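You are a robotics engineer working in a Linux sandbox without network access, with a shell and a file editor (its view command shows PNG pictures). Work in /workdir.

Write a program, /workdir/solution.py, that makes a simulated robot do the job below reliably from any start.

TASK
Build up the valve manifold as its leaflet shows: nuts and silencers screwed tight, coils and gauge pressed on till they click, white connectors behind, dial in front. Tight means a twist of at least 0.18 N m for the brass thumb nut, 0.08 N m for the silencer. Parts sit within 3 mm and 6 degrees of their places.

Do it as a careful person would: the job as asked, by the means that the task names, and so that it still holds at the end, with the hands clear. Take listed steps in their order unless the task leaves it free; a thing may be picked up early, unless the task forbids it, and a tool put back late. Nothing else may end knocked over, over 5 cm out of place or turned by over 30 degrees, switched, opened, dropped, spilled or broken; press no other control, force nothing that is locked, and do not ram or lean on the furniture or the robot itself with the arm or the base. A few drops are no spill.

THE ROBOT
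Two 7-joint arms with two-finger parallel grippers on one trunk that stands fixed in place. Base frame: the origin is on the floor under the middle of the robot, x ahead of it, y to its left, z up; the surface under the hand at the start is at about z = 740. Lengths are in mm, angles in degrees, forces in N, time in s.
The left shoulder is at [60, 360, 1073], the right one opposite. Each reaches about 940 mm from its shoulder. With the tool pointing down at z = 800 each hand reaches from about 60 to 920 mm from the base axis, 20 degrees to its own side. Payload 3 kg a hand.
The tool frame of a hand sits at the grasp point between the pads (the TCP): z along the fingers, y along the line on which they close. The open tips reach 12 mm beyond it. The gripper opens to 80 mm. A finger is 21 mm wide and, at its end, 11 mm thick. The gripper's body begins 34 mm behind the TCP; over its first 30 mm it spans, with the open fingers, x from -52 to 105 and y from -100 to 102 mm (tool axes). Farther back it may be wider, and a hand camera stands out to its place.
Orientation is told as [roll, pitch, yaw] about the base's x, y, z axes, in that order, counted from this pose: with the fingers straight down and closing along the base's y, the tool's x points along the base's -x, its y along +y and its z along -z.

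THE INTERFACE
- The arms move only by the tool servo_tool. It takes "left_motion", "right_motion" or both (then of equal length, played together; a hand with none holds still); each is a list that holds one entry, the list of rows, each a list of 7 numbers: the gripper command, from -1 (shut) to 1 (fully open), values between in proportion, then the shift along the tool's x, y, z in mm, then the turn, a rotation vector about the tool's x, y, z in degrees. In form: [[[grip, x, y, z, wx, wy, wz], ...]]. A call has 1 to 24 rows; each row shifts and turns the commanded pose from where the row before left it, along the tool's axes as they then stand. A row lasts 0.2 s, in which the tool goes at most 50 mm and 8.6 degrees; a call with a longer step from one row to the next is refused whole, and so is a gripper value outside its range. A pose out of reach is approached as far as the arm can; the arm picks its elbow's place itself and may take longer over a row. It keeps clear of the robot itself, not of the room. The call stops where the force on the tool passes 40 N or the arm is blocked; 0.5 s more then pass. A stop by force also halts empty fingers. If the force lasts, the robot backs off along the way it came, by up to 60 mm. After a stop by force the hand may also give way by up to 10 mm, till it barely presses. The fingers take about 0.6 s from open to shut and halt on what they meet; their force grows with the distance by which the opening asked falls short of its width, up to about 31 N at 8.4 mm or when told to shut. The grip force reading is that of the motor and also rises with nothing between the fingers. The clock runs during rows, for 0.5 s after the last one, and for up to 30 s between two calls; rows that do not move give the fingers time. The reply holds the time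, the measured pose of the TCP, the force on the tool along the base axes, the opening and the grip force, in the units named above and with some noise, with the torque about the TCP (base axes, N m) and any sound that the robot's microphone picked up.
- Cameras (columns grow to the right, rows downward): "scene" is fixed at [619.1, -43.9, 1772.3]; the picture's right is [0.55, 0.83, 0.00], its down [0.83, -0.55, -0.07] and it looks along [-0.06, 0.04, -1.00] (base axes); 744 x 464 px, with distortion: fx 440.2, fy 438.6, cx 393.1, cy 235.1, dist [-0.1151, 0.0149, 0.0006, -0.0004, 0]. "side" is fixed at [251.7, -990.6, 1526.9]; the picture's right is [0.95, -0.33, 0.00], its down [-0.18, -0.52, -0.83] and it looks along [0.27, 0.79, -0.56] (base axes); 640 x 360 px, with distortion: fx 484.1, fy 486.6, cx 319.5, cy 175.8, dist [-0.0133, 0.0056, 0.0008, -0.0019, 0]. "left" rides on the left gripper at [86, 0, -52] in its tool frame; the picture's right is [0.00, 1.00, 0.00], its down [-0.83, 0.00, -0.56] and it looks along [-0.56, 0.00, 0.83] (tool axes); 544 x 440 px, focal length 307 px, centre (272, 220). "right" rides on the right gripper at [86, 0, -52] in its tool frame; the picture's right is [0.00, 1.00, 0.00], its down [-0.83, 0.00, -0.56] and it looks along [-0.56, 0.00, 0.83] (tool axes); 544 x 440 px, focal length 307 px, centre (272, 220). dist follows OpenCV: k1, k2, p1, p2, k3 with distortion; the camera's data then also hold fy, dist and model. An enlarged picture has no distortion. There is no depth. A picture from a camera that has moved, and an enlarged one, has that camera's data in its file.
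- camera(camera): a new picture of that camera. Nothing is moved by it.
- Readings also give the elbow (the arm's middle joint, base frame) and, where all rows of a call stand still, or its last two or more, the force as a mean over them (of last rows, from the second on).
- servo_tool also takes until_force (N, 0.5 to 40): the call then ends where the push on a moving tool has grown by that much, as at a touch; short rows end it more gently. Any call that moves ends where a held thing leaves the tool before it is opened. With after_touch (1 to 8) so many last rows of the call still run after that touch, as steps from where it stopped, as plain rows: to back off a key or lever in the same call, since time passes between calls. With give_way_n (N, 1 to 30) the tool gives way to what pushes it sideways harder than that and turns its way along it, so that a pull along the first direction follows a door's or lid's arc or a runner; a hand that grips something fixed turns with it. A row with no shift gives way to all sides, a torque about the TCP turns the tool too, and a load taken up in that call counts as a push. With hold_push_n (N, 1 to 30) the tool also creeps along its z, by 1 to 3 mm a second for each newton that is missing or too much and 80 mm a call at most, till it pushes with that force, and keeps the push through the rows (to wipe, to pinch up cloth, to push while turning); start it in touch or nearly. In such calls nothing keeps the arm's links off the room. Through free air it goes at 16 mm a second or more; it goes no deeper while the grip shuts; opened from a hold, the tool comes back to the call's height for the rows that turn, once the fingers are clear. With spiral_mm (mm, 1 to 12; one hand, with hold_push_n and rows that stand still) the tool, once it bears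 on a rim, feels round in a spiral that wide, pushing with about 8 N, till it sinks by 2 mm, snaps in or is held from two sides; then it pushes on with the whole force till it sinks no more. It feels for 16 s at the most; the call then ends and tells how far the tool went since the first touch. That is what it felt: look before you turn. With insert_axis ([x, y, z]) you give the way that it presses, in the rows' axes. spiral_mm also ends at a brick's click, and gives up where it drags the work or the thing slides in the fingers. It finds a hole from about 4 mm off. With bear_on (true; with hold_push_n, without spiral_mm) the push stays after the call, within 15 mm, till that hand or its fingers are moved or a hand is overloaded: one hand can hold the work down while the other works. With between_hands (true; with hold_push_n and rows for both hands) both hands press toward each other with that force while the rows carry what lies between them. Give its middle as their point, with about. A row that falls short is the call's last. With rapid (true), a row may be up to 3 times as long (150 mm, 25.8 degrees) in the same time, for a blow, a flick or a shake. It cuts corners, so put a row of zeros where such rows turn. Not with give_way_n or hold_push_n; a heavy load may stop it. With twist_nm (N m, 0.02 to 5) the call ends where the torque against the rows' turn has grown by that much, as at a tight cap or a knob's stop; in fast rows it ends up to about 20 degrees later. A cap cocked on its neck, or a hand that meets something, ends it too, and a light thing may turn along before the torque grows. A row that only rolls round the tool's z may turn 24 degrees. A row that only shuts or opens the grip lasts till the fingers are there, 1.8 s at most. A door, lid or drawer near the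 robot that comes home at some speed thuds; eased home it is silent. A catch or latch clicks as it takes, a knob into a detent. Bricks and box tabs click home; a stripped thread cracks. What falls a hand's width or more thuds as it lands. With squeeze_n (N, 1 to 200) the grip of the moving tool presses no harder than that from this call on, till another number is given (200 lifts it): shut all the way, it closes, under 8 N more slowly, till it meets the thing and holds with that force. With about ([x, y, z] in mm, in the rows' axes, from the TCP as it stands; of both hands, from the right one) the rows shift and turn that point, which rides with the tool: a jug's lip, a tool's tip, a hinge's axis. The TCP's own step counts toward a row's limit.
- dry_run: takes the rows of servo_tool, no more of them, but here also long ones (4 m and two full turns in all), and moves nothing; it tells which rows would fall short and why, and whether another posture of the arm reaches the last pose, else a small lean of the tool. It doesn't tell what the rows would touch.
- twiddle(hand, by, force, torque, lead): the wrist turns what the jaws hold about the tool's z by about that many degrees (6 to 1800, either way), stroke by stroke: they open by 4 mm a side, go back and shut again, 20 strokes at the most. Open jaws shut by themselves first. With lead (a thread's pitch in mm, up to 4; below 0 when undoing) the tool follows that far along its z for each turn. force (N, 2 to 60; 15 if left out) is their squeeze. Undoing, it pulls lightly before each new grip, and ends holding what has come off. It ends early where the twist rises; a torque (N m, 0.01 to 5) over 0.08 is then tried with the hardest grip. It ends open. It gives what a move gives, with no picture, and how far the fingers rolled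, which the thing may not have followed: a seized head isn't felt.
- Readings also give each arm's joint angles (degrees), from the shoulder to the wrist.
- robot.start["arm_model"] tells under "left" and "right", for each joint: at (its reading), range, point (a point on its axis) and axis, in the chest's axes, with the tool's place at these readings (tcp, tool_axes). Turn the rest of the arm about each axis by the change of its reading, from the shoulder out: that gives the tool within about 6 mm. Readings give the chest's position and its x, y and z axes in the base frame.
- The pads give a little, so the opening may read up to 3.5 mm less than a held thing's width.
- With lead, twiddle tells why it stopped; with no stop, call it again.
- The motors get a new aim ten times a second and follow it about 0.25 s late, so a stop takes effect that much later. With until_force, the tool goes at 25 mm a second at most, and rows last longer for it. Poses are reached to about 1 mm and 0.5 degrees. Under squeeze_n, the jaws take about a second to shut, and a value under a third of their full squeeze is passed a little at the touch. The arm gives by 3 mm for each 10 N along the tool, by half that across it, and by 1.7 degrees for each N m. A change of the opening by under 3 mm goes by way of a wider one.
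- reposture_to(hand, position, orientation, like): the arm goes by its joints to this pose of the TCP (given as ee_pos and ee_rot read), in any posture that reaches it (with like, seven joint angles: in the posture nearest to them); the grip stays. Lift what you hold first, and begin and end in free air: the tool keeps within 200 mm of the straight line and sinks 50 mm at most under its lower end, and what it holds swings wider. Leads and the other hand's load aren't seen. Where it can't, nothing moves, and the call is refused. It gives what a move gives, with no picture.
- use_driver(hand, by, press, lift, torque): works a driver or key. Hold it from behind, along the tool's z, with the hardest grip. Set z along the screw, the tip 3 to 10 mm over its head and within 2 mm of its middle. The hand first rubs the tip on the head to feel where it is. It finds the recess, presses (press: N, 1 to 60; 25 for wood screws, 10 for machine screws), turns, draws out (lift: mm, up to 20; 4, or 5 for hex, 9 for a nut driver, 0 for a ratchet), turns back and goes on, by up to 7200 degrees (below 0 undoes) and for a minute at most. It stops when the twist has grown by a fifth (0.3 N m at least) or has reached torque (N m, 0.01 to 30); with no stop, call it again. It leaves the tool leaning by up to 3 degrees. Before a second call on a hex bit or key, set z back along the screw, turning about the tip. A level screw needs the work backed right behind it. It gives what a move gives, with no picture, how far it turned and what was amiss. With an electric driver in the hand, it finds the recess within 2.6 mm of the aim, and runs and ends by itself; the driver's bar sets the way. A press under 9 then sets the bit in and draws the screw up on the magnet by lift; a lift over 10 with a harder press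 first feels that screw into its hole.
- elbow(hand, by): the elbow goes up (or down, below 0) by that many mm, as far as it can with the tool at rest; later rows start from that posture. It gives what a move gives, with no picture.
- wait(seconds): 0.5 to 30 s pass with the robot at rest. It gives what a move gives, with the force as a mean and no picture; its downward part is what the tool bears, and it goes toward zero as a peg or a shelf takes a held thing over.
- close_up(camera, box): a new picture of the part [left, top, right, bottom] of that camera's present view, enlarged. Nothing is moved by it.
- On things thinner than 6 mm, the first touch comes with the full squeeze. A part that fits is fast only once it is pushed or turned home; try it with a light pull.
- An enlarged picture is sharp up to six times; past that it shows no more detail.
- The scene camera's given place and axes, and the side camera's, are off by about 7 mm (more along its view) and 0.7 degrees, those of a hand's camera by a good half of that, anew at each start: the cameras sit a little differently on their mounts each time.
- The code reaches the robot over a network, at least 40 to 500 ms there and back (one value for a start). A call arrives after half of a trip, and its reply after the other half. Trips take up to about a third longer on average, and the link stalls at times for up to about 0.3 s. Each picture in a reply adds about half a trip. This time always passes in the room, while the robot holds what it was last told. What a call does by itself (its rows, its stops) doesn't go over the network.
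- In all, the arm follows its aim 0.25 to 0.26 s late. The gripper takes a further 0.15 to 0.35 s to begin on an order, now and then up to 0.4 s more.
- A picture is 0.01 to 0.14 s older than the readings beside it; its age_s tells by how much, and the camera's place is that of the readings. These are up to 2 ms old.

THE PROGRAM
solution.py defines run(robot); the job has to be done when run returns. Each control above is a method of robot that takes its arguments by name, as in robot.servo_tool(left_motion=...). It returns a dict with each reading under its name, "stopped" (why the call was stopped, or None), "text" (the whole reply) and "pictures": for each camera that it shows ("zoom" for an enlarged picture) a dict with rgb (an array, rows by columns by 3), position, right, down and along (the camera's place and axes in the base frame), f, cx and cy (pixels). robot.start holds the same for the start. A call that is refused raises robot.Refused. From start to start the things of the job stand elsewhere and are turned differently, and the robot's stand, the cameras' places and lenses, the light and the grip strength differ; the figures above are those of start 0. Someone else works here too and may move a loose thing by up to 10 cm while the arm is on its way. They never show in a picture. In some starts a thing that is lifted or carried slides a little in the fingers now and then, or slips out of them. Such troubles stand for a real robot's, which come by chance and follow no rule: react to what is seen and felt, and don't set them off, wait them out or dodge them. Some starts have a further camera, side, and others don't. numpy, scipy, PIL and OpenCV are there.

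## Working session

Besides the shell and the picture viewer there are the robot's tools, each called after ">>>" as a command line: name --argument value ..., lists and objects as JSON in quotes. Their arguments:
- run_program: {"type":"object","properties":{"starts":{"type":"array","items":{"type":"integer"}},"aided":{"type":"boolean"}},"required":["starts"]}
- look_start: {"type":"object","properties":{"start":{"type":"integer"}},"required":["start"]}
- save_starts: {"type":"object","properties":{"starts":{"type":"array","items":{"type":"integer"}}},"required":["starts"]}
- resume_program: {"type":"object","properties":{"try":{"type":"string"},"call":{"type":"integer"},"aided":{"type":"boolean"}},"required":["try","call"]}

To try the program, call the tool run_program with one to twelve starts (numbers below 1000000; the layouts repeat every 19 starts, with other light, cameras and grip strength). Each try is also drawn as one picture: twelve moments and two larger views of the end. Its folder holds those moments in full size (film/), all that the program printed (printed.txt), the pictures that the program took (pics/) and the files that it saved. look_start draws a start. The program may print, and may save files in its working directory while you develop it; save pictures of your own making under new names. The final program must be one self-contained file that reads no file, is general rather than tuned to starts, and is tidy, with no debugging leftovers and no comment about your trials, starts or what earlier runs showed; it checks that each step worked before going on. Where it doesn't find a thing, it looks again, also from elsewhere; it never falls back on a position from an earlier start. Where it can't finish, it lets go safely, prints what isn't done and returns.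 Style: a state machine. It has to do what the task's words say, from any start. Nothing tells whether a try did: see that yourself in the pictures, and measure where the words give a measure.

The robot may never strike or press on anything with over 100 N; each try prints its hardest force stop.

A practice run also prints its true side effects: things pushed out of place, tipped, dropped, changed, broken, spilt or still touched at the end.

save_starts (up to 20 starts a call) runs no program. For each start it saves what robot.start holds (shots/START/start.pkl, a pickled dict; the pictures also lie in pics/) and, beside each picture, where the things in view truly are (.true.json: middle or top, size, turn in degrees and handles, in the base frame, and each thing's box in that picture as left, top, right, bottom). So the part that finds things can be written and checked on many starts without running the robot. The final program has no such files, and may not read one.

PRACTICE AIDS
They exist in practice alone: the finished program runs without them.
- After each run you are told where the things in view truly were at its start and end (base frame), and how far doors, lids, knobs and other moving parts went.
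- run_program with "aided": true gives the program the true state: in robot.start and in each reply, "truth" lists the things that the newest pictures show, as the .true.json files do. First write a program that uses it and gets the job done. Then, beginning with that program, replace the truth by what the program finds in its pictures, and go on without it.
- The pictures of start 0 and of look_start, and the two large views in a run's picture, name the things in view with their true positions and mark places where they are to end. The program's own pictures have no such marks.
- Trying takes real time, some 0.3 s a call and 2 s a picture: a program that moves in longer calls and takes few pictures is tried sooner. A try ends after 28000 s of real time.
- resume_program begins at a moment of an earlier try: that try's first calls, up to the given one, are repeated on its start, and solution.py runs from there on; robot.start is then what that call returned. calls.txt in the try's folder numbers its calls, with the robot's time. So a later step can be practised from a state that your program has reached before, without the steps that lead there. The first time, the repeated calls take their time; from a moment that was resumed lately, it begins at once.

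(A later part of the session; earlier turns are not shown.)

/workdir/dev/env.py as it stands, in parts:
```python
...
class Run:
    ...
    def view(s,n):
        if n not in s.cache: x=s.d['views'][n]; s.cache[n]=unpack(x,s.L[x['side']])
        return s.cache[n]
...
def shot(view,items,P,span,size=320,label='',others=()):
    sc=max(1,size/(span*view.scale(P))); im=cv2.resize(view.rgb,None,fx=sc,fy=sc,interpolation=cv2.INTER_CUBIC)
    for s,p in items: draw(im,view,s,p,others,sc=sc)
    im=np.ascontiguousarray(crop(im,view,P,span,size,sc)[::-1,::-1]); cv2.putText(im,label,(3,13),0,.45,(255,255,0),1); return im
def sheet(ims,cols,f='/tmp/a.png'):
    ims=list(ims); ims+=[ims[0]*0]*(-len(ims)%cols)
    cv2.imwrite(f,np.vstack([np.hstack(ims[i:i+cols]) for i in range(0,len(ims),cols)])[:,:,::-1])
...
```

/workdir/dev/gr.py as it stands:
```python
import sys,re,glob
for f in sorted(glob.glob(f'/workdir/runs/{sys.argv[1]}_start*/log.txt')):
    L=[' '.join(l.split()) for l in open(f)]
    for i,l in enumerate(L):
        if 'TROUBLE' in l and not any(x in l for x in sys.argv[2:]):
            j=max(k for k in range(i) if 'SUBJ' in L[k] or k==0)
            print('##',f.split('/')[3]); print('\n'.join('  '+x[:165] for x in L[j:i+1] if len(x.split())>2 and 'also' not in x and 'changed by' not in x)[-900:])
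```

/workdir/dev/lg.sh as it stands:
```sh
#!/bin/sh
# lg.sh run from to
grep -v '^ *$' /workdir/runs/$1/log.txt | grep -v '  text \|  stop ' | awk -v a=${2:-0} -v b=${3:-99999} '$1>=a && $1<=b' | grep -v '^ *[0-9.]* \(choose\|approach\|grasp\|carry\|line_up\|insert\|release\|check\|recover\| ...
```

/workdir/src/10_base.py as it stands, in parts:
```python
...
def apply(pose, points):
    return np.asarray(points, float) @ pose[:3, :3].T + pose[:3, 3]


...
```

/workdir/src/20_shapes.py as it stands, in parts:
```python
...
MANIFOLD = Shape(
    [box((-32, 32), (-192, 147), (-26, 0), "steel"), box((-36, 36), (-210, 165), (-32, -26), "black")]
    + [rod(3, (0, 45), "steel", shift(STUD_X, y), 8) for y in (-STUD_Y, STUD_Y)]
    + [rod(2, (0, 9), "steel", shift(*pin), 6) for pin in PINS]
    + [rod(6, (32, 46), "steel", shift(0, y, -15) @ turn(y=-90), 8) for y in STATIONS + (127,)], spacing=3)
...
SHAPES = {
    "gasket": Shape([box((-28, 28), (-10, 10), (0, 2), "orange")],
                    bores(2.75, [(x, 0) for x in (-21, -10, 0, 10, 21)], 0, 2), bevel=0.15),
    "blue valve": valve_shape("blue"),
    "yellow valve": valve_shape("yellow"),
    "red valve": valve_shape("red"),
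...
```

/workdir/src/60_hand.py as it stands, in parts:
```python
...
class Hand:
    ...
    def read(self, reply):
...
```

```bash
cd /workdir; python dev/gr.py 030 'missed the gasket' 'not where' 'slipped' | cut -c1-170 | head -120
```

```text
## 030_start21
d [-0.02 0.06 0.39] r [0. 0.6 0. ] a 0.34 v 43
  471.6 feel 4 True miss [-1.3 -0.56 2.51] F [ 0. -1.3 0.5] w 18.7
  472.8 feel 4 True miss [-1.3 -0.56 15.01] F [ 0.3 -0.1 -0.3] w 18.7
  476.5 rub [1. 0.] [ 1.06 16.53 13.75] r[-0. -4.5 0.3] [ 1.5 -1. 2.9]
  477.8 feel 4 True miss [-0.5 -1.16 15.11] F [-1. 0. 1.2] w 18.7
  481.4 rub [1.6 0. ] [ 0.56 17.25 13.55] r[ 0. -4.5 0.2] [0.6 0.4 3.2]
  482.7 feel 4 True miss [-0.9 -0.66 15.01] F [-0.6 0.6 1.1] w 18.7
  486.3 rub [2.3 0. ] [ 0.96 16.53 13.55] r[-0. -4.5 0.3] [ 0.2 -0.3 2.9]
  487.6 feel 4 True miss [-1.2 -0.56 14.61] F [-0.8 0.7 0.8] w 18.7
  491.2 rub [3. 0.] [ 0.89 17.31 13.15] r[-0.1 -4.6 0.2] [ 0.2 -1.4 3.3]
  492.6 feel 4 True miss [-0.6 -0.16 14.61] F [ 0.7 0. -0.7] w 18.7
  492.6 at [ 0.56 -0.15 13.05] r[ 0. -4.5 0.2]
  493.8 held d [0. 0.02 0.28] r [0. 0.4 0. ] a 0.33 v 44
  493.8 TROUBLE line_up the gasket can't be lined up
## 030_start25
  419.4 SUBJ gasket [ 69.19 109.64 -25.08] r[ 8.1 -13.3 -44.6] d [-0.48 -0.06 -0.22] 179.8 a 0.66 v [37, 38]
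  419.4 3 gasket left cost 9.2 w 56 66 G [ 0. 12.63 10.81] r[119.3 119.3 -15.7] lean 9 15 out cpu 6.3
  433.7 feel 4 True miss [-0.82 0.96 7.94] F [0.1 0. 1. ] w 66.2
  433.7 TROUBLE grasp the fingers met something on their way down
## 030_start25
  1493.9 SUBJ red valve [ 98.1 -178.12 -32.06] r[ -0. 0. -134.8] d [ 0.17 -0.19 0.08] 0.0 a 0.53 v [97, 98]
  1493.9 5 red valve right cost 1.1 w 20 30 G [-0. 0. 24.] r[180. 0. 0.] lean 0 0 ASIDE [ 97.88 -178.12 -32.13] r[ -0. -0. -135.] out cpu 2.7
  1507.1 feel 3 False miss [ 0.4 -0.6 -0.28] F [-0.2 0.2 -0.3] w 30.4
  1509.5 grip 0 {'squeeze_n': 5} -> 20.1 6.2 [-0.1 -0.5 -1. ]
  1511.4 grip 0 {'squeeze_n': 200} -> 19.5 37.7 [ 0.7 0.1 -0.3]
  1518.8 stop right stopped in row 7 (right hand): the held thing left the tool; the comma [ 0.6 0.9 -0.3]
  1518.8 TROUBLE carry the right hand did not get to [ 758. -226. 868.]
## 030_start29
  353.1 SUBJ gasket [180.54 152.12 -22.53] r[ 11.5 4.1 -30.7] d [ 0.15 -0.42 0.94] 179.9 a 0.64 v [39, 40]
  353.1 3 gasket left cost 1.7 w 20 30 G [13.42 0. 11.77] r[-179.6 -0. 11.8] lean 10 7 out cpu 1.2
  361.2 feel 4 True miss [0.45 0.19 1.89] F [-0.3 -0.4 1. ] w 29.8
  361.2 TROUBLE grasp the fingers met something on their way down
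## 030_start29
  597.8 SUBJ block [-44.96 234.68 -32.4 ] r[-0. -0. 66.3] d [ 0.31 -0.62 0. ] 0.2 a 0.69 v [59, 60]
  597.8 6 block left cost 0.7 w 20 30 G [-4. 0. 24.] r[ 0. 180. 0.] lean 0 0 out cpu 2.6
  609.0 feel 3 False miss [ 0.04 0.24 -0.1 ] F [ 0.2 0. -0.1] w 29.7
  612.0 grip 0 {'squeeze_n': 5} -> 0.1 7.5 [-0.6 0. 0.2]
  613.2 grip 0 {'squeeze_n': 200} -> 0.1 7.3 [ 0.7 0. -0.1]
  613.2 TROUBLE grasp the fingers missed the block
## 030_start29
.2 at [-1.22 0.27 8.07] r[0. 0. 0.]
  810.4 held d [-0.17 -0. -0.16] r [ 0. -0.3 0. ] a 0.47 v 73
  814.0 feel 4 True miss [-0.51 -0.04 10.08] F [-0.6 0.5 -0.7] w 19.1
  817.6 rub [1. 0.] [ -1.1 -53.69 9.69] r[-0.2 -0. -0.2] [-2.5 1.9 1.6]
  818.9 feel 4 True miss [-1.11 0.46 9.08] F [-3.4 1. 1. ] w 19.1
  822.5 rub [1.6 0. ] [ -1.16 -53.83 9.53] r[-0.4 -0.1 -0.2] [-2.9 2.5 2.4]
  823.6 feel 4 True miss [-1.01 0.46 9.08] F [-3. 1.5 1.6] w 19.0
  827.2 rub [2.3 0. ] [ -0.26 -54.47 10.13] r[-0.4 -0.1 -0.3] [-2.2 0.2 3.6]
  828.5 feel 4 True miss [-0.61 -0.34 9.58] F [-1.1 -0.9 0.7] w 19.0
  832.1 rub [3. 0.] [ -0.01 -55.03 10.29] r[-0.3 -0. -0.1] [-1.2 -0.1 3.8]
  833.4 feel 4 True miss [-0.41 -0.94 9.58] F [-0.6 0. 0.2] w 19.0
  833.4 at [-0.45 -1.11 8.04] r[-0.2 0.1 -0.1]
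  834.6 held d [-0.17 0. -0.2 ] r [ 0. -0.1 -0. ] a 0.44 v 74
  834.6 TROUBLE line_up the red valve can't be lined up
## 030_start30
  1302.0 SUBJ coil [ 106.97 -149.07 -32.39] r[ 0. -0. 2.7] d [ 0.17 -0.21 0.1 ] 0.5 a 0.55 v [92, 93]
  1302.0 4 coil right cost 3.7 w 22 26 G [ 0.17 0. 26.31] r[ 0. 165. 0.] lean 15 15 ASIDE [-56.73 219.28 -32.5 ] r[ 0. -0. 44.9] out cpu 4.9
  1317.7 feel 3 False miss [-0.14 0.37 0.66] F [0.8 0.2 0.2] w 26.0
  1319.9 grip 0 {'squeeze_n': 5} -> 21.7 6.5 [0. 0.1 0.4]
  1321.2 grip 0 {'squeeze_n': 200} -> 20.9 29.8 [0. 0.7 0.1]
  1328.3 stop right stopped in row 8 (right hand): the held thing left the tool; the comma [0. 0.3 0. ]
  1328.3 TROUBLE carry the right hand did not get to [768. -97. 871.]
## 030_start43
2 -0.02 -0.01] r [-0. 0. 0.1] a 0.6 v 31
  323.0 feel 4 True miss [-1.04 0.28 2.19] F [ 0.1 -0.3 0.3] w 19.0
  324.2 feel 4 True miss [-1.04 0.28 14.69] F [-0.4 0.5 -0.1] w 19.0
  327.8 rub [1. 0.] [-1.03 18.07 13.08] r[-0. -0. 0.1] [-1.5 -0.4 3.2]
  328.9 feel 4 True miss [-1.04 -0.22 14.59] F [-1.1 0. 0.4] w 19.0
  332.5 rub [1.6 0. ] [-0.93 17.76 13.08] r[-0.1 -0. 0.1] [-2.2 -1.3 0.8]
  333.7 feel 4 True miss [-1.04 -0.02 14.59] F [ 0.3 -0.5 -0.2] w 19.0
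  337.3 rub [2.3 0. ] [-1.22 18.56 13.07] r[-0. -0.1 0.2] [0.8 0.1 0.2]
  338.5 feel 4 True miss [-1.34 0.68 14.59] F [0.2 0.4 0.6] w 19.0
  342.1 rub [3. 0.] [-0.93 18.26 13.08] r[-0.1 -0. 0.1] [-1.7 -1.4 0.3]
  343.2 feel 4 True miss [-1.04 0.48 14.59] F [-0.4 0. 0.2] w 19.0
  343.2 at [-1.02 0.47 13.07] r[-0. -0.1 0.1]
  344.4 held d [-0.02 -0.01 0.02] r [-0. 0.1 0. ] a 0.58 v 32
  344.4 TROUBLE line_up the gasket can't be lined up
## 030_start43
20.08] r[ 0.3 0.1 -0.2]
  1241.4 held d [-0.02 -0. 0.35] r [-0.2 0. 0. ] a 0.43 v 90
  1246.4 feel 4 True miss [-0.18 0.73 22.29] F [ 0.3 -0.3 0.1] w 17.1
  1250.0 rub [1. 0.] [-16.27 0.38 46.87] r[ 0.3 -0.3 -179.7] [ 0.5 -0.2 2.3]
  1251.3 feel 4 True miss [-0.28 0.43 22.29] F [ 0. -0.8 0.4] w 17.1
  1254.9 rub [1.6 0. ] [-16.58 0.66 46.55] r[ 0.3 -0.5 -179.6] [ 0. -0.5 1.9]
  1256.1 feel 4 True miss [-0.58 0.43 22.09] F [ 0.6 -0.2 1.5] w 17.1
  1259.8 rub [2.3 0. ] [-16.37 0.18 46.47] r[ 0.3 -0.3 -179.7] [-0.1 1.3 2.7]
  1261.0 feel 4 True miss [-0.48 0.33 21.99] F [-0.1 0.4 1.3] w 17.1
  1264.6 rub [3. 0.] [-16.78 0.28 46.57] r[ 0.3 -0.3 -179.6] [ 0.4 -0.9 3.4]
  1265.7 feel 4 True miss [-1.18 0.33 22.09] F [0.2 0.4 2.2] w 17.1
  1265.7 at [ 1.18 -0.26 20.55] r[0.3 0.2 0.4]
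  1266.9 held d [ 0.03 -0. 0.03] r [-0.3 0. -0. ] a 0.47 v 91
  1266.9 TROUBLE line_up the bar can't be lined up
## 030_start52
[ 0.85 -0.35 -9.53] F [ 1.1 -0.1 0.9] w 19.0
  1298.3 held d [ 0. -0.03 -0.29] r [ 0. 0.1 -0. ] a 0.33 v 91
  1303.1 feel 4 True miss [0.66 0.13 8.71] F [1.1 0.8 0.4] w 19.0
  1306.9 rub [1. 0.] [ 0.57 -54.02 9.11] r[-0. -0.2 -0. ] [-0.3 0.5 2.4]
  1308.6 feel 4 True miss [0.46 0.03 8.61] F [0.5 0.1 1.2] w 19.0
  1312.4 rub [1.6 0. ] [ 0.57 -54.02 9.11] r[-0. -0.2 -0. ] [0.5 2.5 2. ]
  1313.8 feel 4 True miss [0.46 0.03 8.61] F [-0.8 0.8 1.1] w 19.0
  1317.6 rub [2.3 0. ] [ 0.52 -53.56 8.85] r[-0. -0.3 -0.1] [1.1 2. 2.3]
  1319.0 feel 4 True miss [0.46 0.63 8.31] F [0. 1.3 0.6] w 19.0
  1322.8 rub [3. 0.] [ 0.57 -53.43 8.51] r[-0.1 -0.2 -0.2] [1.6 2.6 1.7]
  1324.2 feel 4 True miss [0.36 0.73 7.81] F [ 1.6 2.1 -0.1] w 19.0
  1324.2 at [0.57 0.53 6.5 ] r[-0.3 -0.4 -0.1]
  1325.8 held d [-0.02 -0.01 0.42] r [ 0. 0.1 -0. ] a 0.34 v 92
  1325.8 TROUBLE line_up the red valve can't be lined up
## 030_start52
  1478.9 SUBJ bar [ 10.31 -288.98 -31.91] r[-0. -0. 90.2] d [ 0.21 -0.08 -0.01] 0.0 a 0.47 v [101, 102]
  1478.9 8 bar right cost 5.9 w 18 28 G [ 0. 33.03 15.31] r[119.3 119.3 -15.7] lean 15 15 out cpu 9.4
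  1495.7 feel 4 True miss [-7.96 -0.26 30.79] F [-0.7 0. 1. ] w 27.6
  1495.7 TROUBLE grasp the fingers met something on their way down
```

```bash
cd /workdir; W=150 sh dev/lg.sh 030_start43 225 470 | grep -v joints | head -90
```

```text
 235.5 SUBJ gasket [ 93.67 142.92 -22.91] r[ 21.8 4. 170.8] d [ 1.46 -2.75 0.87] 179.9 a 0.35 v [27, 28]
 235.5 1 gasket right cost 1.6 w 20 30 G [ 7.42 0. 11.77] r[-179.6 -0. 11.8] lean 8 7 out cpu 1.1
 251.9 feel 3 False miss [ 0.19 0.4 -0.08] F [-0.5 -0.4 0.7] w 30.3
 254.3 grip 0 {'squeeze_n': 5} -> 19.5 7.8 [-0.6 0.1 0.2]
 255.5 grip 0 {'squeeze_n': 200} -> 19.0 37.5 [ 0.6 0.4 -0.5]
 272.9 held d [-0.05 -0.35 3.5 ] r [ 0. -0.1 0.1] a 0.58 v 29
 275.4 feel 4 True miss [-0.09 -0.12 3.6 ] F [ 0.4 -0.3 0.4] w 19.0
 276.6 feel 4 True miss [-0.09 -0.12 16.1 ] F [-0.9 0. 0. ] w 19.0
 280.1 rub [1. 0.] [-0.87 17.62 13.08] r[ 0. -0.1 0.4] [-3.1 1. 1.5]
 281.2 feel 4 True miss [-0.89 -0.52 14.6 ] F [-0.2 -0.4 1. ] w 19.0
 284.8 rub [1.6 0. ] [-0.78 17.42 12.99] r[-0.1 -0. 0.3] [-4.7 0.4 2.7]
 285.9 feel 4 True miss [-0.89 -0.62 14.6 ] F [-1.5 -0.3 0.4] w 19.0
 289.4 rub [2.3 0. ] [-0.87 17.32 13.08] r[-0.1 -0.1 0.3] [-2.3 -0.6 1.9]
 290.6 feel 4 True miss [-0.99 -0.62 14.6 ] F [-2.5 -0.6 0.3] w 19.0
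 294.2 rub [3. 0.] [-0.78 17.42 13.29] r[-0.2 -0. 0.3] [-4. -2. 2.5]
 295.4 feel 4 True miss [-0.89 -0.22 14.8 ] F [-2.8 -2.1 1.5] w 19.0
 295.4 at [-0.87 -0.27 13.28] r[-0.1 -0.1 0.2] 
 296.6 held d [-0.03 -0.1 -0. ] r [-0. -0. 0.1] a 0.59 v 30
 298.9 feel 4 True miss [0.28 0.29 3.7 ] F [ 0.7 -0.6 -0.3] w 19.0
 300.1 feel 4 True miss [ 0.38 0.29 16.2 ] F [0. 0. 0.4] w 19.0
 303.7 rub [1. 0.] [-0.81 18.62 13.19] r[-0.1 -0.1 0.4] [-4.3 -0.3 1.9]
 304.8 feel 4 True miss [-0.92 0.69 14.7 ] F [-2.3 1.6 0.6] w 19.0
 308.4 rub [1.6 0. ] [-0.81 18.12 13.09] r[-0.1 -0.1 0.4] [-3.9 -0.5 1.3]
 309.6 feel 4 True miss [-1.02 -0.01 14.9 ] F [-1.7 -0.1 1.3] w 19.0
 313.2 rub [2.3 0. ] [-0.81 17.62 13.29] r[-0.2 -0.1 0.3] [-4.3 -1.9 2.5]
 314.4 feel 4 True miss [-0.92 -0.21 14.8 ] F [-2.1 -1.7 0.7] w 19.0
 318.0 rub [3. 0.] [-0.71 17.61 13.69] r[-0.2 -0.1 0.4] [-2.4 -1. 1.9]
 319.2 feel 4 True miss [-0.72 0.09 15.3 ] F [-0.5 0.3 0.4] w 19.0
 319.2 at [-0.68 0.04 13.76] r[ 0. -0.3 0.4] 
 320.5 held d [-0.02 -0.02 -0.01] r [-0. 0. 0.1] a 0.6 v 31
 323.0 feel 4 True miss [-1.04 0.28 2.19] F [ 0.1 -0.3 0.3] w 19.0
 324.2 feel 4 True miss [-1.04 0.28 14.69] F [-0.4 0.5 -0.1] w 19.0
 327.8 rub [1. 0.] [-1.03 18.07 13.08] r[-0. -0. 0.1] [-1.5 -0.4 3.2]
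 328.9 feel 4 True miss [-1.04 -0.22 14.59] F [-1.1 0. 0.4] w 19.0
 332.5 rub [1.6 0. ] [-0.93 17.76 13.08] r[-0.1 -0. 0.1] [-2.2 -1.3 0.8]
 333.7 feel 4 True miss [-1.04 -0.02 14.59] F [ 0.3 -0.5 -0.2] w 19.0
 337.3 rub [2.3 0. ] [-1.22 18.56 13.07] r[-0. -0.1 0.2] [0.8 0.1 0.2]
 338.5 feel 4 True miss [-1.34 0.68 14.59] F [0.2 0.4 0.6] w 19.0
 342.1 rub [3. 0.] [-0.93 18.26 13.08] r[-0.1 -0. 0.1] [-1.7 -1.4 0.3]
 343.2 feel 4 True miss [-1.04 0.48 14.59] F [-0.4 0. 0.2] w 19.0
 343.2 at [-1.02 0.47 13.07] r[-0. -0.1 0.1] 
 344.4 held d [-0.02 -0.01 0.02] r [-0. 0.1 0. ] a 0.58 v 32
 344.4 TROUBLE line_up the gasket can't be lined up
 344.4 put_back
 365.4 feel 3 True miss [-2.54 1.64 5.36] F [-0.2 -0.3 1.9] w 19.0
 372.9 search
 386.7 also block [ 72.19 -20.36 -32.09] r[-0. 0. 18.7] d [-0.55 -0.5 0.01] 180.0 a 0.68 v [33, 34, 35]
 386.7 also bar [ 81.19 185.42 -32.1 ] r[ 0. 0. -174.1] d [ 1.46 3.06 -0.04] 0.1 a 0.34 v [33, 34, 35]
 386.7 found gasket [709.3 45.5 748.4] tilt 14 yaw 172
 386.7 stock 17 rack [170.64 -46.7 -12.13] r[ 0. -0.1 -0.2] leaflet [234. 0. -32.] r[ 0. 18. 0.] cpu 7 v [33, 34, 35]
 386.7 1 gasket left cost 1.5 w 20 30 G [-0. 0. 12.] r[ 0. 180. 0.] lean 14 0 out cpu 4.9
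 412.1 SUBJ gasket [ 98.7 143.03 -24.18] r[ 20.2 2.9 171.4] d [ 0.25 -0.11 0.47] 0.7 a 0.67 v [36, 37]
 412.1 1 gasket left cost 1.5 w 20 30 G [-0. 0. 12.] r[180. 0. 0.] lean 14 0 out cpu 1.9
 423.8 feel 3 True miss [-0.69 -0.96 0.12] F [ 0.3 0.1 -0.7] w 29.8
 426.2 grip 0 {'squeeze_n': 5} -> 19.5 6.2 [-0.3 -0.3 -0.3]
 427.4 grip 0 {'squeeze_n': 200} -> 18.6 36.8 [ 0.5 -0.6 0.3]
 440.2 held d [-0.03 -0.16 -0.72] r [ 0.1 -0.2 -0.1] a 0.69 v 38
 446.3 feel 4 True miss [0.02 0.02 1.77] F [-0.2 0. 0.7] w 18.6
 446.3 at [-0.04 -0.03 0.27] r[-0.1 0.1 0. ] 
 460.4 SUBJ gasket [ 0.21 18.11 0.05] r[ 0. -0. -179.8] d [0.21 0.11 0.05] 0.2 a 0.78 v [39, 40]
 460.4 2 gasket right cost 2.1 w 20 30 G [-0. 0. 12.] r[180. 0. 0.] lean 0 0 out cpu 3.0
```

```bash
cd /workdir; python - <<'E'
exec(open('/workdir/dev/env.py').read())
ims=[]
for name,ns in (('030_start43',(29,30,31,32,90,91)),('030_start21',(42,43,44)),('030_start29',(72,73,74)),('030_start52',(90,91,92))):
    R=Run(name)
    for n in ns:
        s=[x for x in R.snaps if n in x['views'] and x['tag']=='held']
        if not s: print(name,n,'no'); continue
        s=s[0]; sh=SHAPES[s['kind']]
        ims.append(shot(R.view(n),[(sh,s['after']),(MANIFOLD,R.F)],apply(s['after'],sh.centre),2*sh.radius+30,330,f'{name[9:]} {n}'))
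sheet(ims,4)
E
```

```text
(no output)
```

View /tmp/a.png

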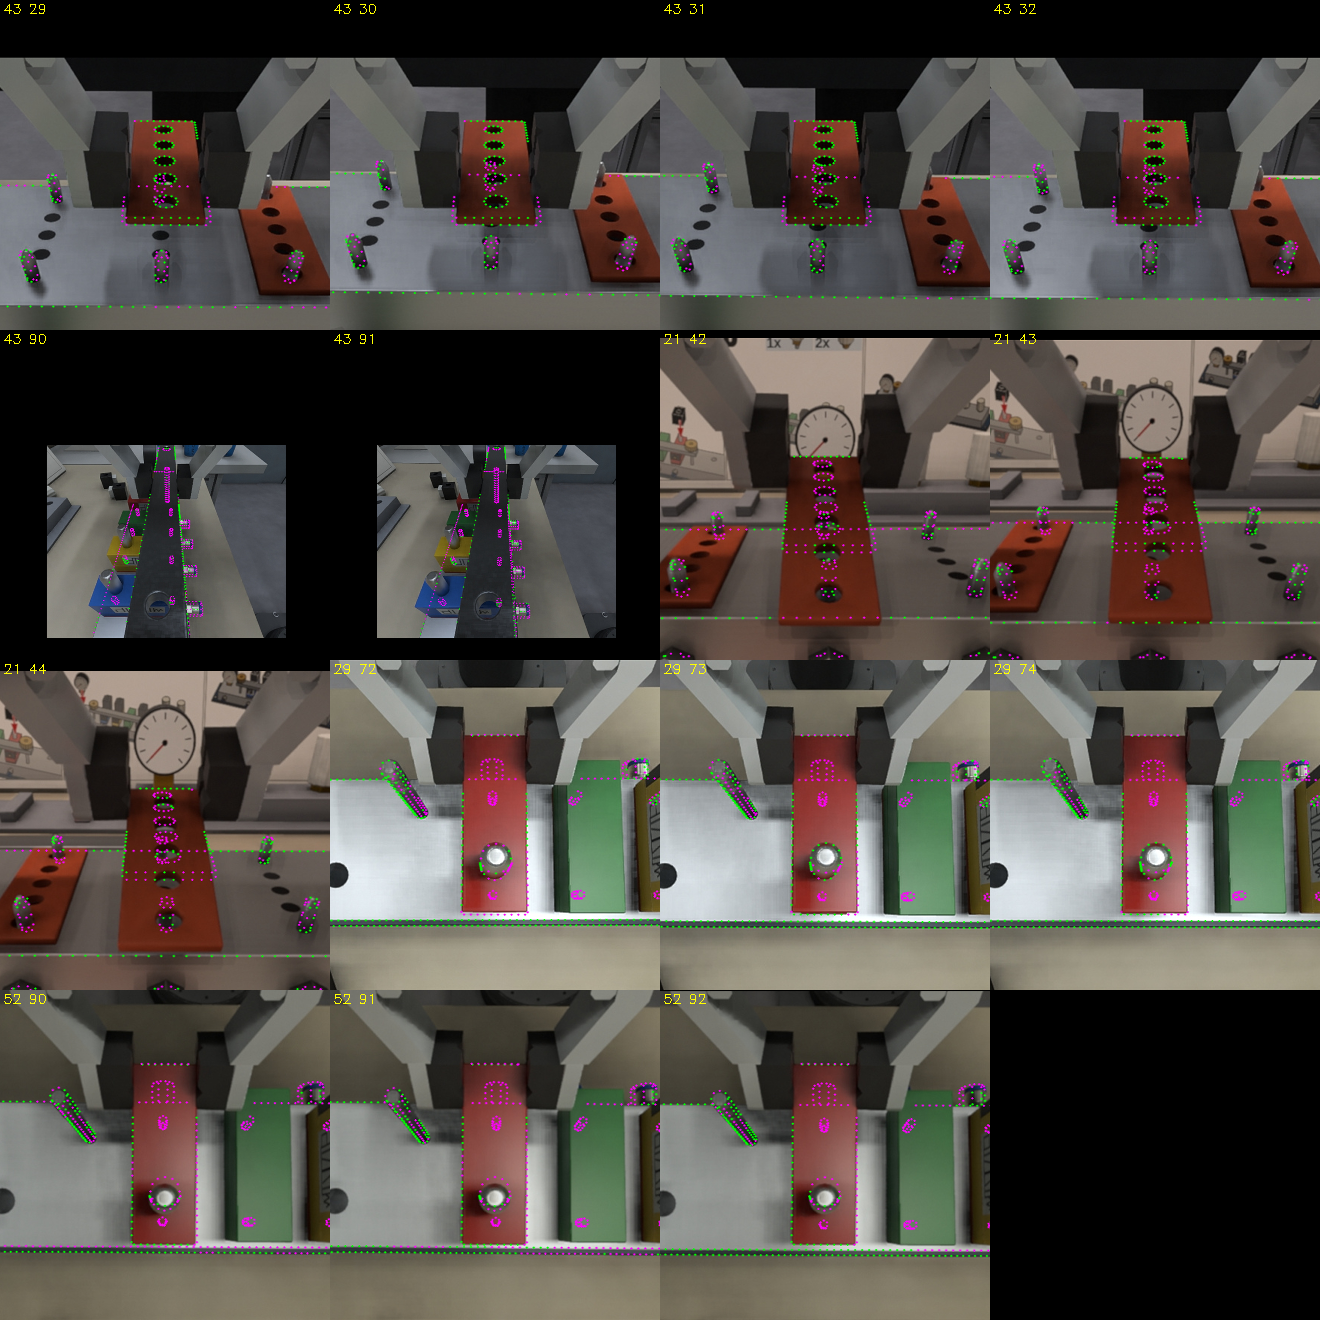

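```bash
cd /workdir; python - <<'E'
exec(open('/workdir/dev/env.py').read())
ims=[]
for name,ns in (('030_start43',(29,38)),('030_start21',(41,))):
    R=Run(name)
    for n in ns:
        s=[x for x in R.snaps if n in x['views'] and x['tag']=='held']
        if not s: print(name,n,'no'); continue
        s=s[0]; sh=SHAPES[s['kind']]
        ims.append(shot(R.view(n),[],apply(s['after'],sh.centre),70,480,f'{name[9:]} {n}'))
        ims.append(shot(R.view(n),[(sh,s['before'])],apply(s['after'],sh.centre),70,480,f'before'))
        ims.append(shot(R.view(n),[(sh,s['after'])],apply(s['after'],sh.centre),70,480,f'after'))
sheet(ims,3)
E
W=150 sh dev/lg.sh 030_start21 380 430 | grep -v joints
```

```text
 384.8 SUBJ gasket [ 81.05 139.56 -25.44] r[ 2.8 -7.9 -38.3] d [-0.41 -0.1 0.6 ] 2.6 a 0.28 v [39, 40]
 384.8 1 gasket left cost 2.0 w 20 30 G [ 7.42 0. 11.77] r[ -0. -172.5 -0. ] lean 5 7 out cpu 2.5
 400.9 feel 3 False miss [-0.61 -0.89 0.59] F [0.3 0.5 0.2] w 29.9
 405.1 grip 0 {'squeeze_n': 5} -> 19.5 5.1 [ 0.6 -0.3 0.2]
 406.3 grip 0 {'squeeze_n': 200} -> 18.9 35.4 [0.7 0.3 0.1]
 419.4 held d [ 0.57 -0.2 -1.99] r [-0. 22.9 0.1] a 0.32 v 41
 422.4 feel 4 True miss [3.23 0.29 2.55] F [ 0.1 0.2 -0.1] w 18.7
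 423.5 feel 4 True miss [ 3.13 0.09 15.05] F [0.8 0.3 0. ] w 18.7
 427.1 rub [1. 0.] [ 0.55 18.17 13.85] r[-0. 8.3 0.3] [-0.5 0.6 2.5]
 428.9 feel 4 True miss [ 2.03 0.09 12.05] F [ 0. -0.8 1.5] w 18.7
```

View /tmp/a.png

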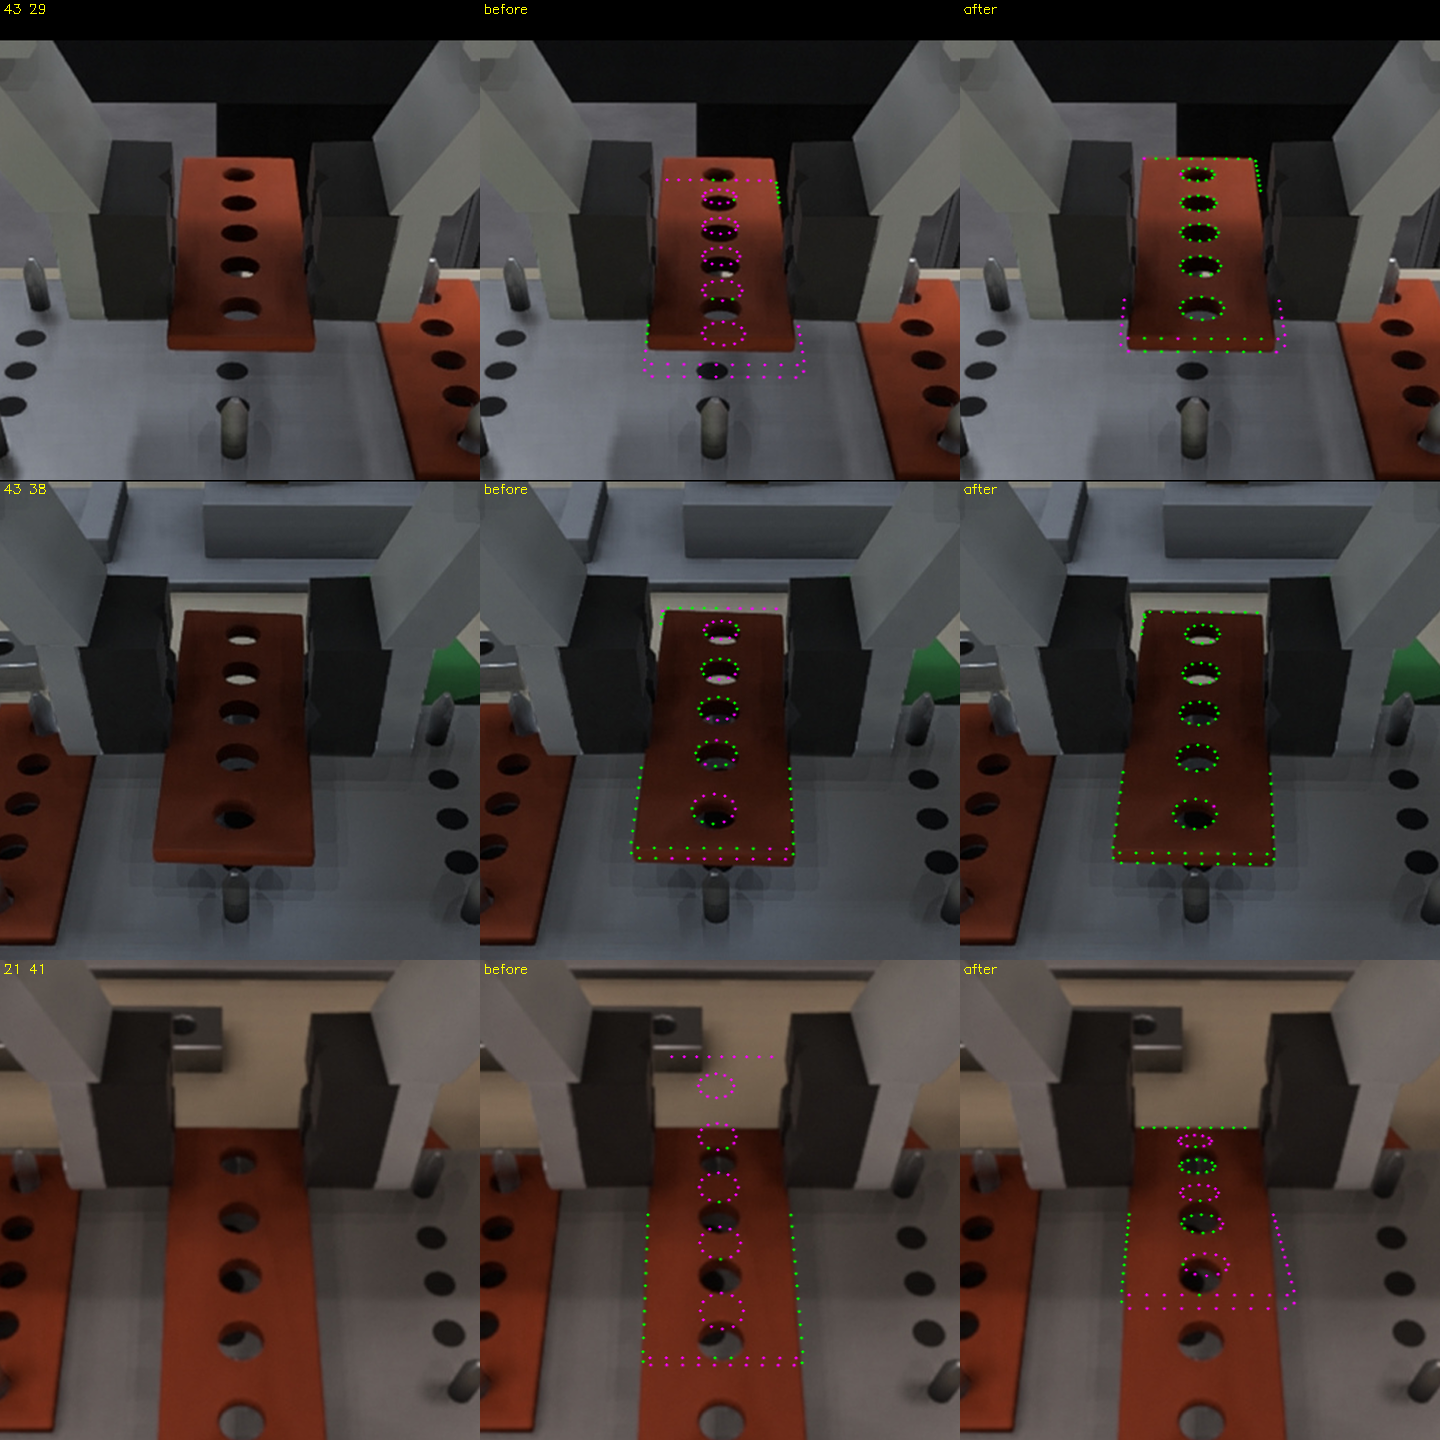

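```bash
cd /workdir; W=150 sh dev/lg.sh 030_start29 720 990 | grep -v 'joints\|also' | awk '!/ rub \[(1.6|2.3)/' | head -60; echo; W=150 sh dev/lg.sh 030_start52 1200 1460 | grep -v 'joints\|also' | awk '!/ rub \[(1.6|2.3)/' | head -60
```

```text
 728.7 SUBJ red valve [ 185.47 -157.23 -32.44] r[ 0. 0. -1.] d [ 0.3 0.19 -0.05] 0.1 a 0.44 v [69, 70]
 728.7 7 red valve right cost 7.8 w 20 30 G [-26.03 0. 27.64] r[173.9 0. 46.6] lean 30 30 out cpu 6.1
 744.1 feel 3 False miss [-0.24 -0.66 -0.11] F [-0.1 0.7 -0.4] w 29.8
 747.6 grip 0 {'squeeze_n': 5} -> 19.8 6.1 [ 0.6 0.4 -1.4]
 748.8 grip 0 {'squeeze_n': 200} -> 18.9 30.2 [ 0.1 0. -0.9]
 762.0 held d [-0.1 0.02 1.21] r [ 0. -0.2 0. ] a 0.4 v 71
 765.7 feel 4 True miss [ 0.17 -0.45 10.7 ] F [-0.9 1.4 0.3] w 18.9
 769.3 rub [1. 0.] [ -1.25 -54.46 9.98] r[-0.1 0. -0.2] [-2.9 2. 3.8]
 770.6 feel 4 True miss [-1.33 -0.45 9.3 ] F [-3.6 -0.5 1.2] w 18.9
 775.5 feel 4 True miss [-1.33 -0.15 9.1 ] F [-2.3 0.5 1. ] w 18.9
 780.2 feel 4 True miss [-1.23 -0.35 9.3 ] F [-2.6 -0.4 1. ] w 18.9
 783.8 rub [3. 0.] [ -0.85 -54.22 9.98] r[-0.3 0. -0.4] [-2.2 -0.6 1.2]
 785.0 feel 4 True miss [-1.13 0.15 9.3 ] F [-1.2 0.6 -1. ] w 18.9
 785.0 at [-1.15 -0.12 7.78] r[-0.3 0. -0.4] 
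 786.2 held d [-0.14 0.03 -0.03] r [ 0. -0.4 0. ] a 0.41 v 72
 789.9 feel 4 True miss [-0.91 -0.23 10.08] F [-0.5 -0.6 -0.4] w 18.9
 793.5 rub [1. 0.] [ -1.12 -53.38 9.97] r[-0.3 0. 0. ] [-2.4 2. 3.2]
 794.8 feel 4 True miss [-1.11 0.57 9.38] F [0.6 0. 0.3] w 19.1
 799.6 feel 4 True miss [-1.21 0.97 8.98] F [0.6 1.8 0.9] w 19.1
 804.4 feel 4 True miss [-1.11 0.27 9.08] F [-0.7 0. 0.5] w 19.1
 808.0 rub [3. 0.] [ -0.97 -53.83 10.22] r[ 0. -0.1 0. ] [-2.9 -0.1 0.3]
 809.2 feel 4 True miss [-1.21 0.27 9.58] F [-0.6 -0.2 0.7] w 19.1
 809.2 at [-1.22 0.27 8.07] r[0. 0. 0.] 
 810.4 held d [-0.17 -0. -0.16] r [ 0. -0.3 0. ] a 0.47 v 73
 814.0 feel 4 True miss [-0.51 -0.04 10.08] F [-0.6 0.5 -0.7] w 19.1
 817.6 rub [1. 0.] [ -1.1 -53.69 9.69] r[-0.2 -0. -0.2] [-2.5 1.9 1.6]
 818.9 feel 4 True miss [-1.11 0.46 9.08] F [-3.4 1. 1. ] w 19.1
 823.6 feel 4 True miss [-1.01 0.46 9.08] F [-3. 1.5 1.6] w 19.0
 828.5 feel 4 True miss [-0.61 -0.34 9.58] F [-1.1 -0.9 0.7] w 19.0
 832.1 rub [3. 0.] [ -0.01 -55.03 10.29] r[-0.3 -0. -0.1] [-1.2 -0.1 3.8]
 833.4 feel 4 True miss [-0.41 -0.94 9.58] F [-0.6 0. 0.2] w 19.0
 833.4 at [-0.45 -1.11 8.04] r[-0.2 0.1 -0.1] 
 834.6 held d [-0.17 0. -0.2 ] r [ 0. -0.1 -0. ] a 0.44 v 74
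 834.6 TROUBLE line_up the red valve can't be lined up
 834.6 put_back
 852.0 feel 3 True miss [-1.91 -0.8 3.24] F [ 0. -0.3 -0.8] w 19.0
 858.4 search
 870.5 found red valve [ 792.3 -105.1 761. ] tilt 0 yaw -1
 870.5 found gauge [791.6 131.9 783. ] tilt 31 yaw -109
 870.5 stock 17 rack [178.33 -44.12 -12.45] r[-0. -0.1 3.2] leaflet [232. 0. -32.] r[ 0. 18. 0.] cpu 26 v [75, 76, 77]
 870.5 7 red valve right cost 6.2 w 20 30 G [-23.26 0. 27.1 ] r[ 0. 157.5 0. ] lean 22 23 ASIDE [ -45.88 -274.12 -32.41] r[ 0. -0. -45.1] out cpu 75.2
 909.5 SUBJ red valve [ 182.23 -157.78 -32.3 ] r[ 0. -0. -0.9] d [ 0.11 -0.2 0.09] 0.0 a 0.51 v [78, 79]
 909.5 7 red valve right cost 6.2 w 20 30 G [-23.26 0. 27.1 ] r[ 0. 157.5 0. ] lean 23 23 ASIDE [ -45.88 -274.12 -32.41] r[ 0. -0. -45.1] out cpu 5.0
 924.1 feel 3 False miss [0.13 0.19 0.03] F [-0.9 0.8 0.4] w 30.5
 927.0 grip 0 {'squeeze_n': 5} -> 19.5 6.9 [ 0.4 0.3 -1. ]
 928.2 grip 0 {'squeeze_n': 200} -> 19.1 30.5 [-0.2 0.5 0.1]
 947.2 feel 3 True miss [ 2.26 -1.88 3.05] F [ 0.3 -0.9 0.5] w 19.1
 954.4 search
 965.5 found red valve [ 566.6 -222.8 761. ] tilt 0 yaw -45
 965.5 stock 17 rack [178.33 -44.12 -12.45] r[-0. -0.1 3.2] leaflet [232. 0. -32.] r[ 0. 18. 0.] cpu 9 v [80, 81, 82]
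 965.5 7 red valve right cost 1.5 w 20 30 G [-0. 0. 24.] r[ 0. 180. 0.] lean 0 0 out cpu 2.3
 987.1 SUBJ red valve [ -43.75 -275.31 -32.37] r[ 0. -0. -45.] d [-0.03 -0.12 0.01] 0.1 a 0.54 v [83, 84]
 987.1 7 red valve right cost 1.5 w 20 30 G [-0. 0. 24.] r[ 0. 180. 0.] lean 0 0 out cpu 2.8

1205.3 SUBJ red valve [ 179.44 -145.64 -31.92] r[0. 0. 2.1] d [0.12 0.03 0.76] 1.9 a 0.3 v [87, 88]
1205.3 7 red valve right cost 8.7 w 20 30 G [-26.03 0. 27.64] r[173.9 0. 46.6] lean 30 30 out cpu 4.8
1221.4 feel 3 False miss [-1.32 0.52 -0.4 ] F [-0.4 -0.9 -0.2] w 30.1
1224.4 grip 0 {'squeeze_n': 5} -> 20.1 4.0 [ 0.3 -0.1 0.2]
1225.8 grip 0 {'squeeze_n': 200} -> 19.0 31.9 [-0.1 0.3 -0.3]
1240.5 held d [-0.12 0.05 -0.61] r [0. 0.1 0. ] a 0.34 v 89
1245.0 feel 4 True miss [0.78 0.77 9.41] F [ 1.1 -0.1 0.3] w 19.0
1248.8 rub [1. 0.] [ 0.83 -53.37 9.75] r[-0.1 -0.3 -0.2] [3.1 1.6 1.4]
1250.2 feel 4 True miss [0.68 0.87 9.01] F [0.6 2.2 0.7] w 19.0
1255.5 feel 4 True miss [0.68 1.17 8.51] F [1.2 0.5 0.4] w 19.0
1260.8 feel 4 True miss [0.58 1.07 8.61] F [ 1.3 1.1 -0.2] w 19.0
1264.6 rub [3. 0.] [ 0.73 -53.21 9.25] r[-0.6 -0.3 -0. ] [0.4 2.5 2. ]
1266.0 feel 4 True miss [0.68 1.07 8.71] F [0.4 1.3 1.5] w 19.0
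1266.0 at [0.83 0.78 7.35] r[-0.4 -0.3 -0.2] 
1267.2 feel 4 True miss [ 0.48 0.37 -9.39] F [ 2.7 -0.3 0.1] w 19.0
1268.9 held d [-0.03 -0.03 -0.45] r [ 0. 0. -0.] a 0.35 v 90
1274.7 feel 4 True miss [0.45 0.15 8.57] F [0.1 0.8 0.3] w 19.0
1278.5 rub [1. 0.] [ 0.48 -54.58 9.09] r[-0.3 -0.5 -0.2] [2.7 2.4 1.7]
1279.9 feel 4 True miss [ 0.45 -0.25 8.57] F [-0.9 0.7 1.2] w 19.0
1285.1 feel 4 True miss [0.45 0.65 8.07] F [1.1 3. 1.1] w 19.0
1290.3 feel 4 True miss [0.45 0.65 8.17] F [ 0.3 2.6 -0.1] w 19.0
1294.1 rub [3. 0.] [ 0.44 -53.6 8.75] r[-0.4 -0.2 0. ] [1.7 4.6 2.2]
1295.5 feel 4 True miss [0.45 0.65 8.27] F [1.6 4.1 0.1] w 19.0
1295.5 at [0.49 0.45 6.81] r[-0.4 -0.1 -0.1] 
1296.7 feel 4 True miss [ 0.85 -0.35 -9.53] F [ 1.1 -0.1 0.9] w 19.0
1298.3 held d [ 0. -0.03 -0.29] r [ 0. 0.1 -0. ] a 0.33 v 91
1303.1 feel 4 True miss [0.66 0.13 8.71] F [1.1 0.8 0.4] w 19.0
1306.9 rub [1. 0.] [ 0.57 -54.02 9.11] r[-0. -0.2 -0. ] [-0.3 0.5 2.4]
1308.6 feel 4 True miss [0.46 0.03 8.61] F [0.5 0.1 1.2] w 19.0
1313.8 feel 4 True miss [0.46 0.03 8.61] F [-0.8 0.8 1.1] w 19.0
1319.0 feel 4 True miss [0.46 0.63 8.31] F [0. 1.3 0.6] w 19.0
1322.8 rub [3. 0.] [ 0.57 -53.43 8.51] r[-0.1 -0.2 -0.2] [1.6 2.6 1.7]
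1324.2 feel 4 True miss [0.36 0.73 7.81] F [ 1.6 2.1 -0.1] w 19.0
1324.2 at [0.57 0.53 6.5 ] r[-0.3 -0.4 -0.1] 
1325.8 held d [-0.02 -0.01 0.42] r [ 0. 0.1 -0. ] a 0.34 v 92
1325.8 TROUBLE line_up the red valve can't be lined up
1325.8 put_back
1344.4 feel 3 True miss [-0.87 1.22 6.7 ] F [-0.2 -0.1 0.7] w 19.0
1351.7 search
1365.4 found red valve [ 839.8 -192.1 760.5] tilt 2 yaw 2
1365.4 found silencer [832.1 -80. 773.2] tilt 4 yaw 145
1365.4 stock 17 rack [170.67 -47.17 -11.91] r[-0. -0.1 -0.1] leaflet [236. 0. -32.] r[-0. 18. 0.] cpu 27 v [93, 94, 95]
1365.4 7 red valve right cost 8.1 w 20 24 G [ 6.29 0. 30.6 ] r[176.5 0. 35.1] lean 23 23 out cpu 4.6
1407.3 SUBJ red valve [ 179.64 -144.58 -31.91] r[0. 0. 1.9] d [ 0.29 -0.15 0.49] 2.3 a 0.32 v [96, 97]
1407.3 7 red valve right cost 8.4 w 20 24 G [ 6.29 0. 30.6 ] r[176.5 0. 35.1] lean 22 23 out cpu 4.8
1422.2 feel 3 False miss [ 0.08 -0.62 -0.01] F [-0.4 -0.6 -0.2] w 23.6
1425.0 grip 0 {'squeeze_n': 5} -> 19.8 3.2 [-0.4 0.2 0.1]
1426.9 grip 0 {'squeeze_n': 200} -> 18.9 31.5 [ 0.7 -0.7 0. ]
1441.4 held d [-0.1 0.03 0.29] r [ 0.1 -0. -0. ] a 0.47 v 98
1447.3 feel 4 True miss [-0.61 -0.7 2.08] F [-0.1 0.7 1.1] w 18.9
1447.3 at [-0.56 -0.62 0.57] r[ 0.1 -0.1 -0.1] 
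```

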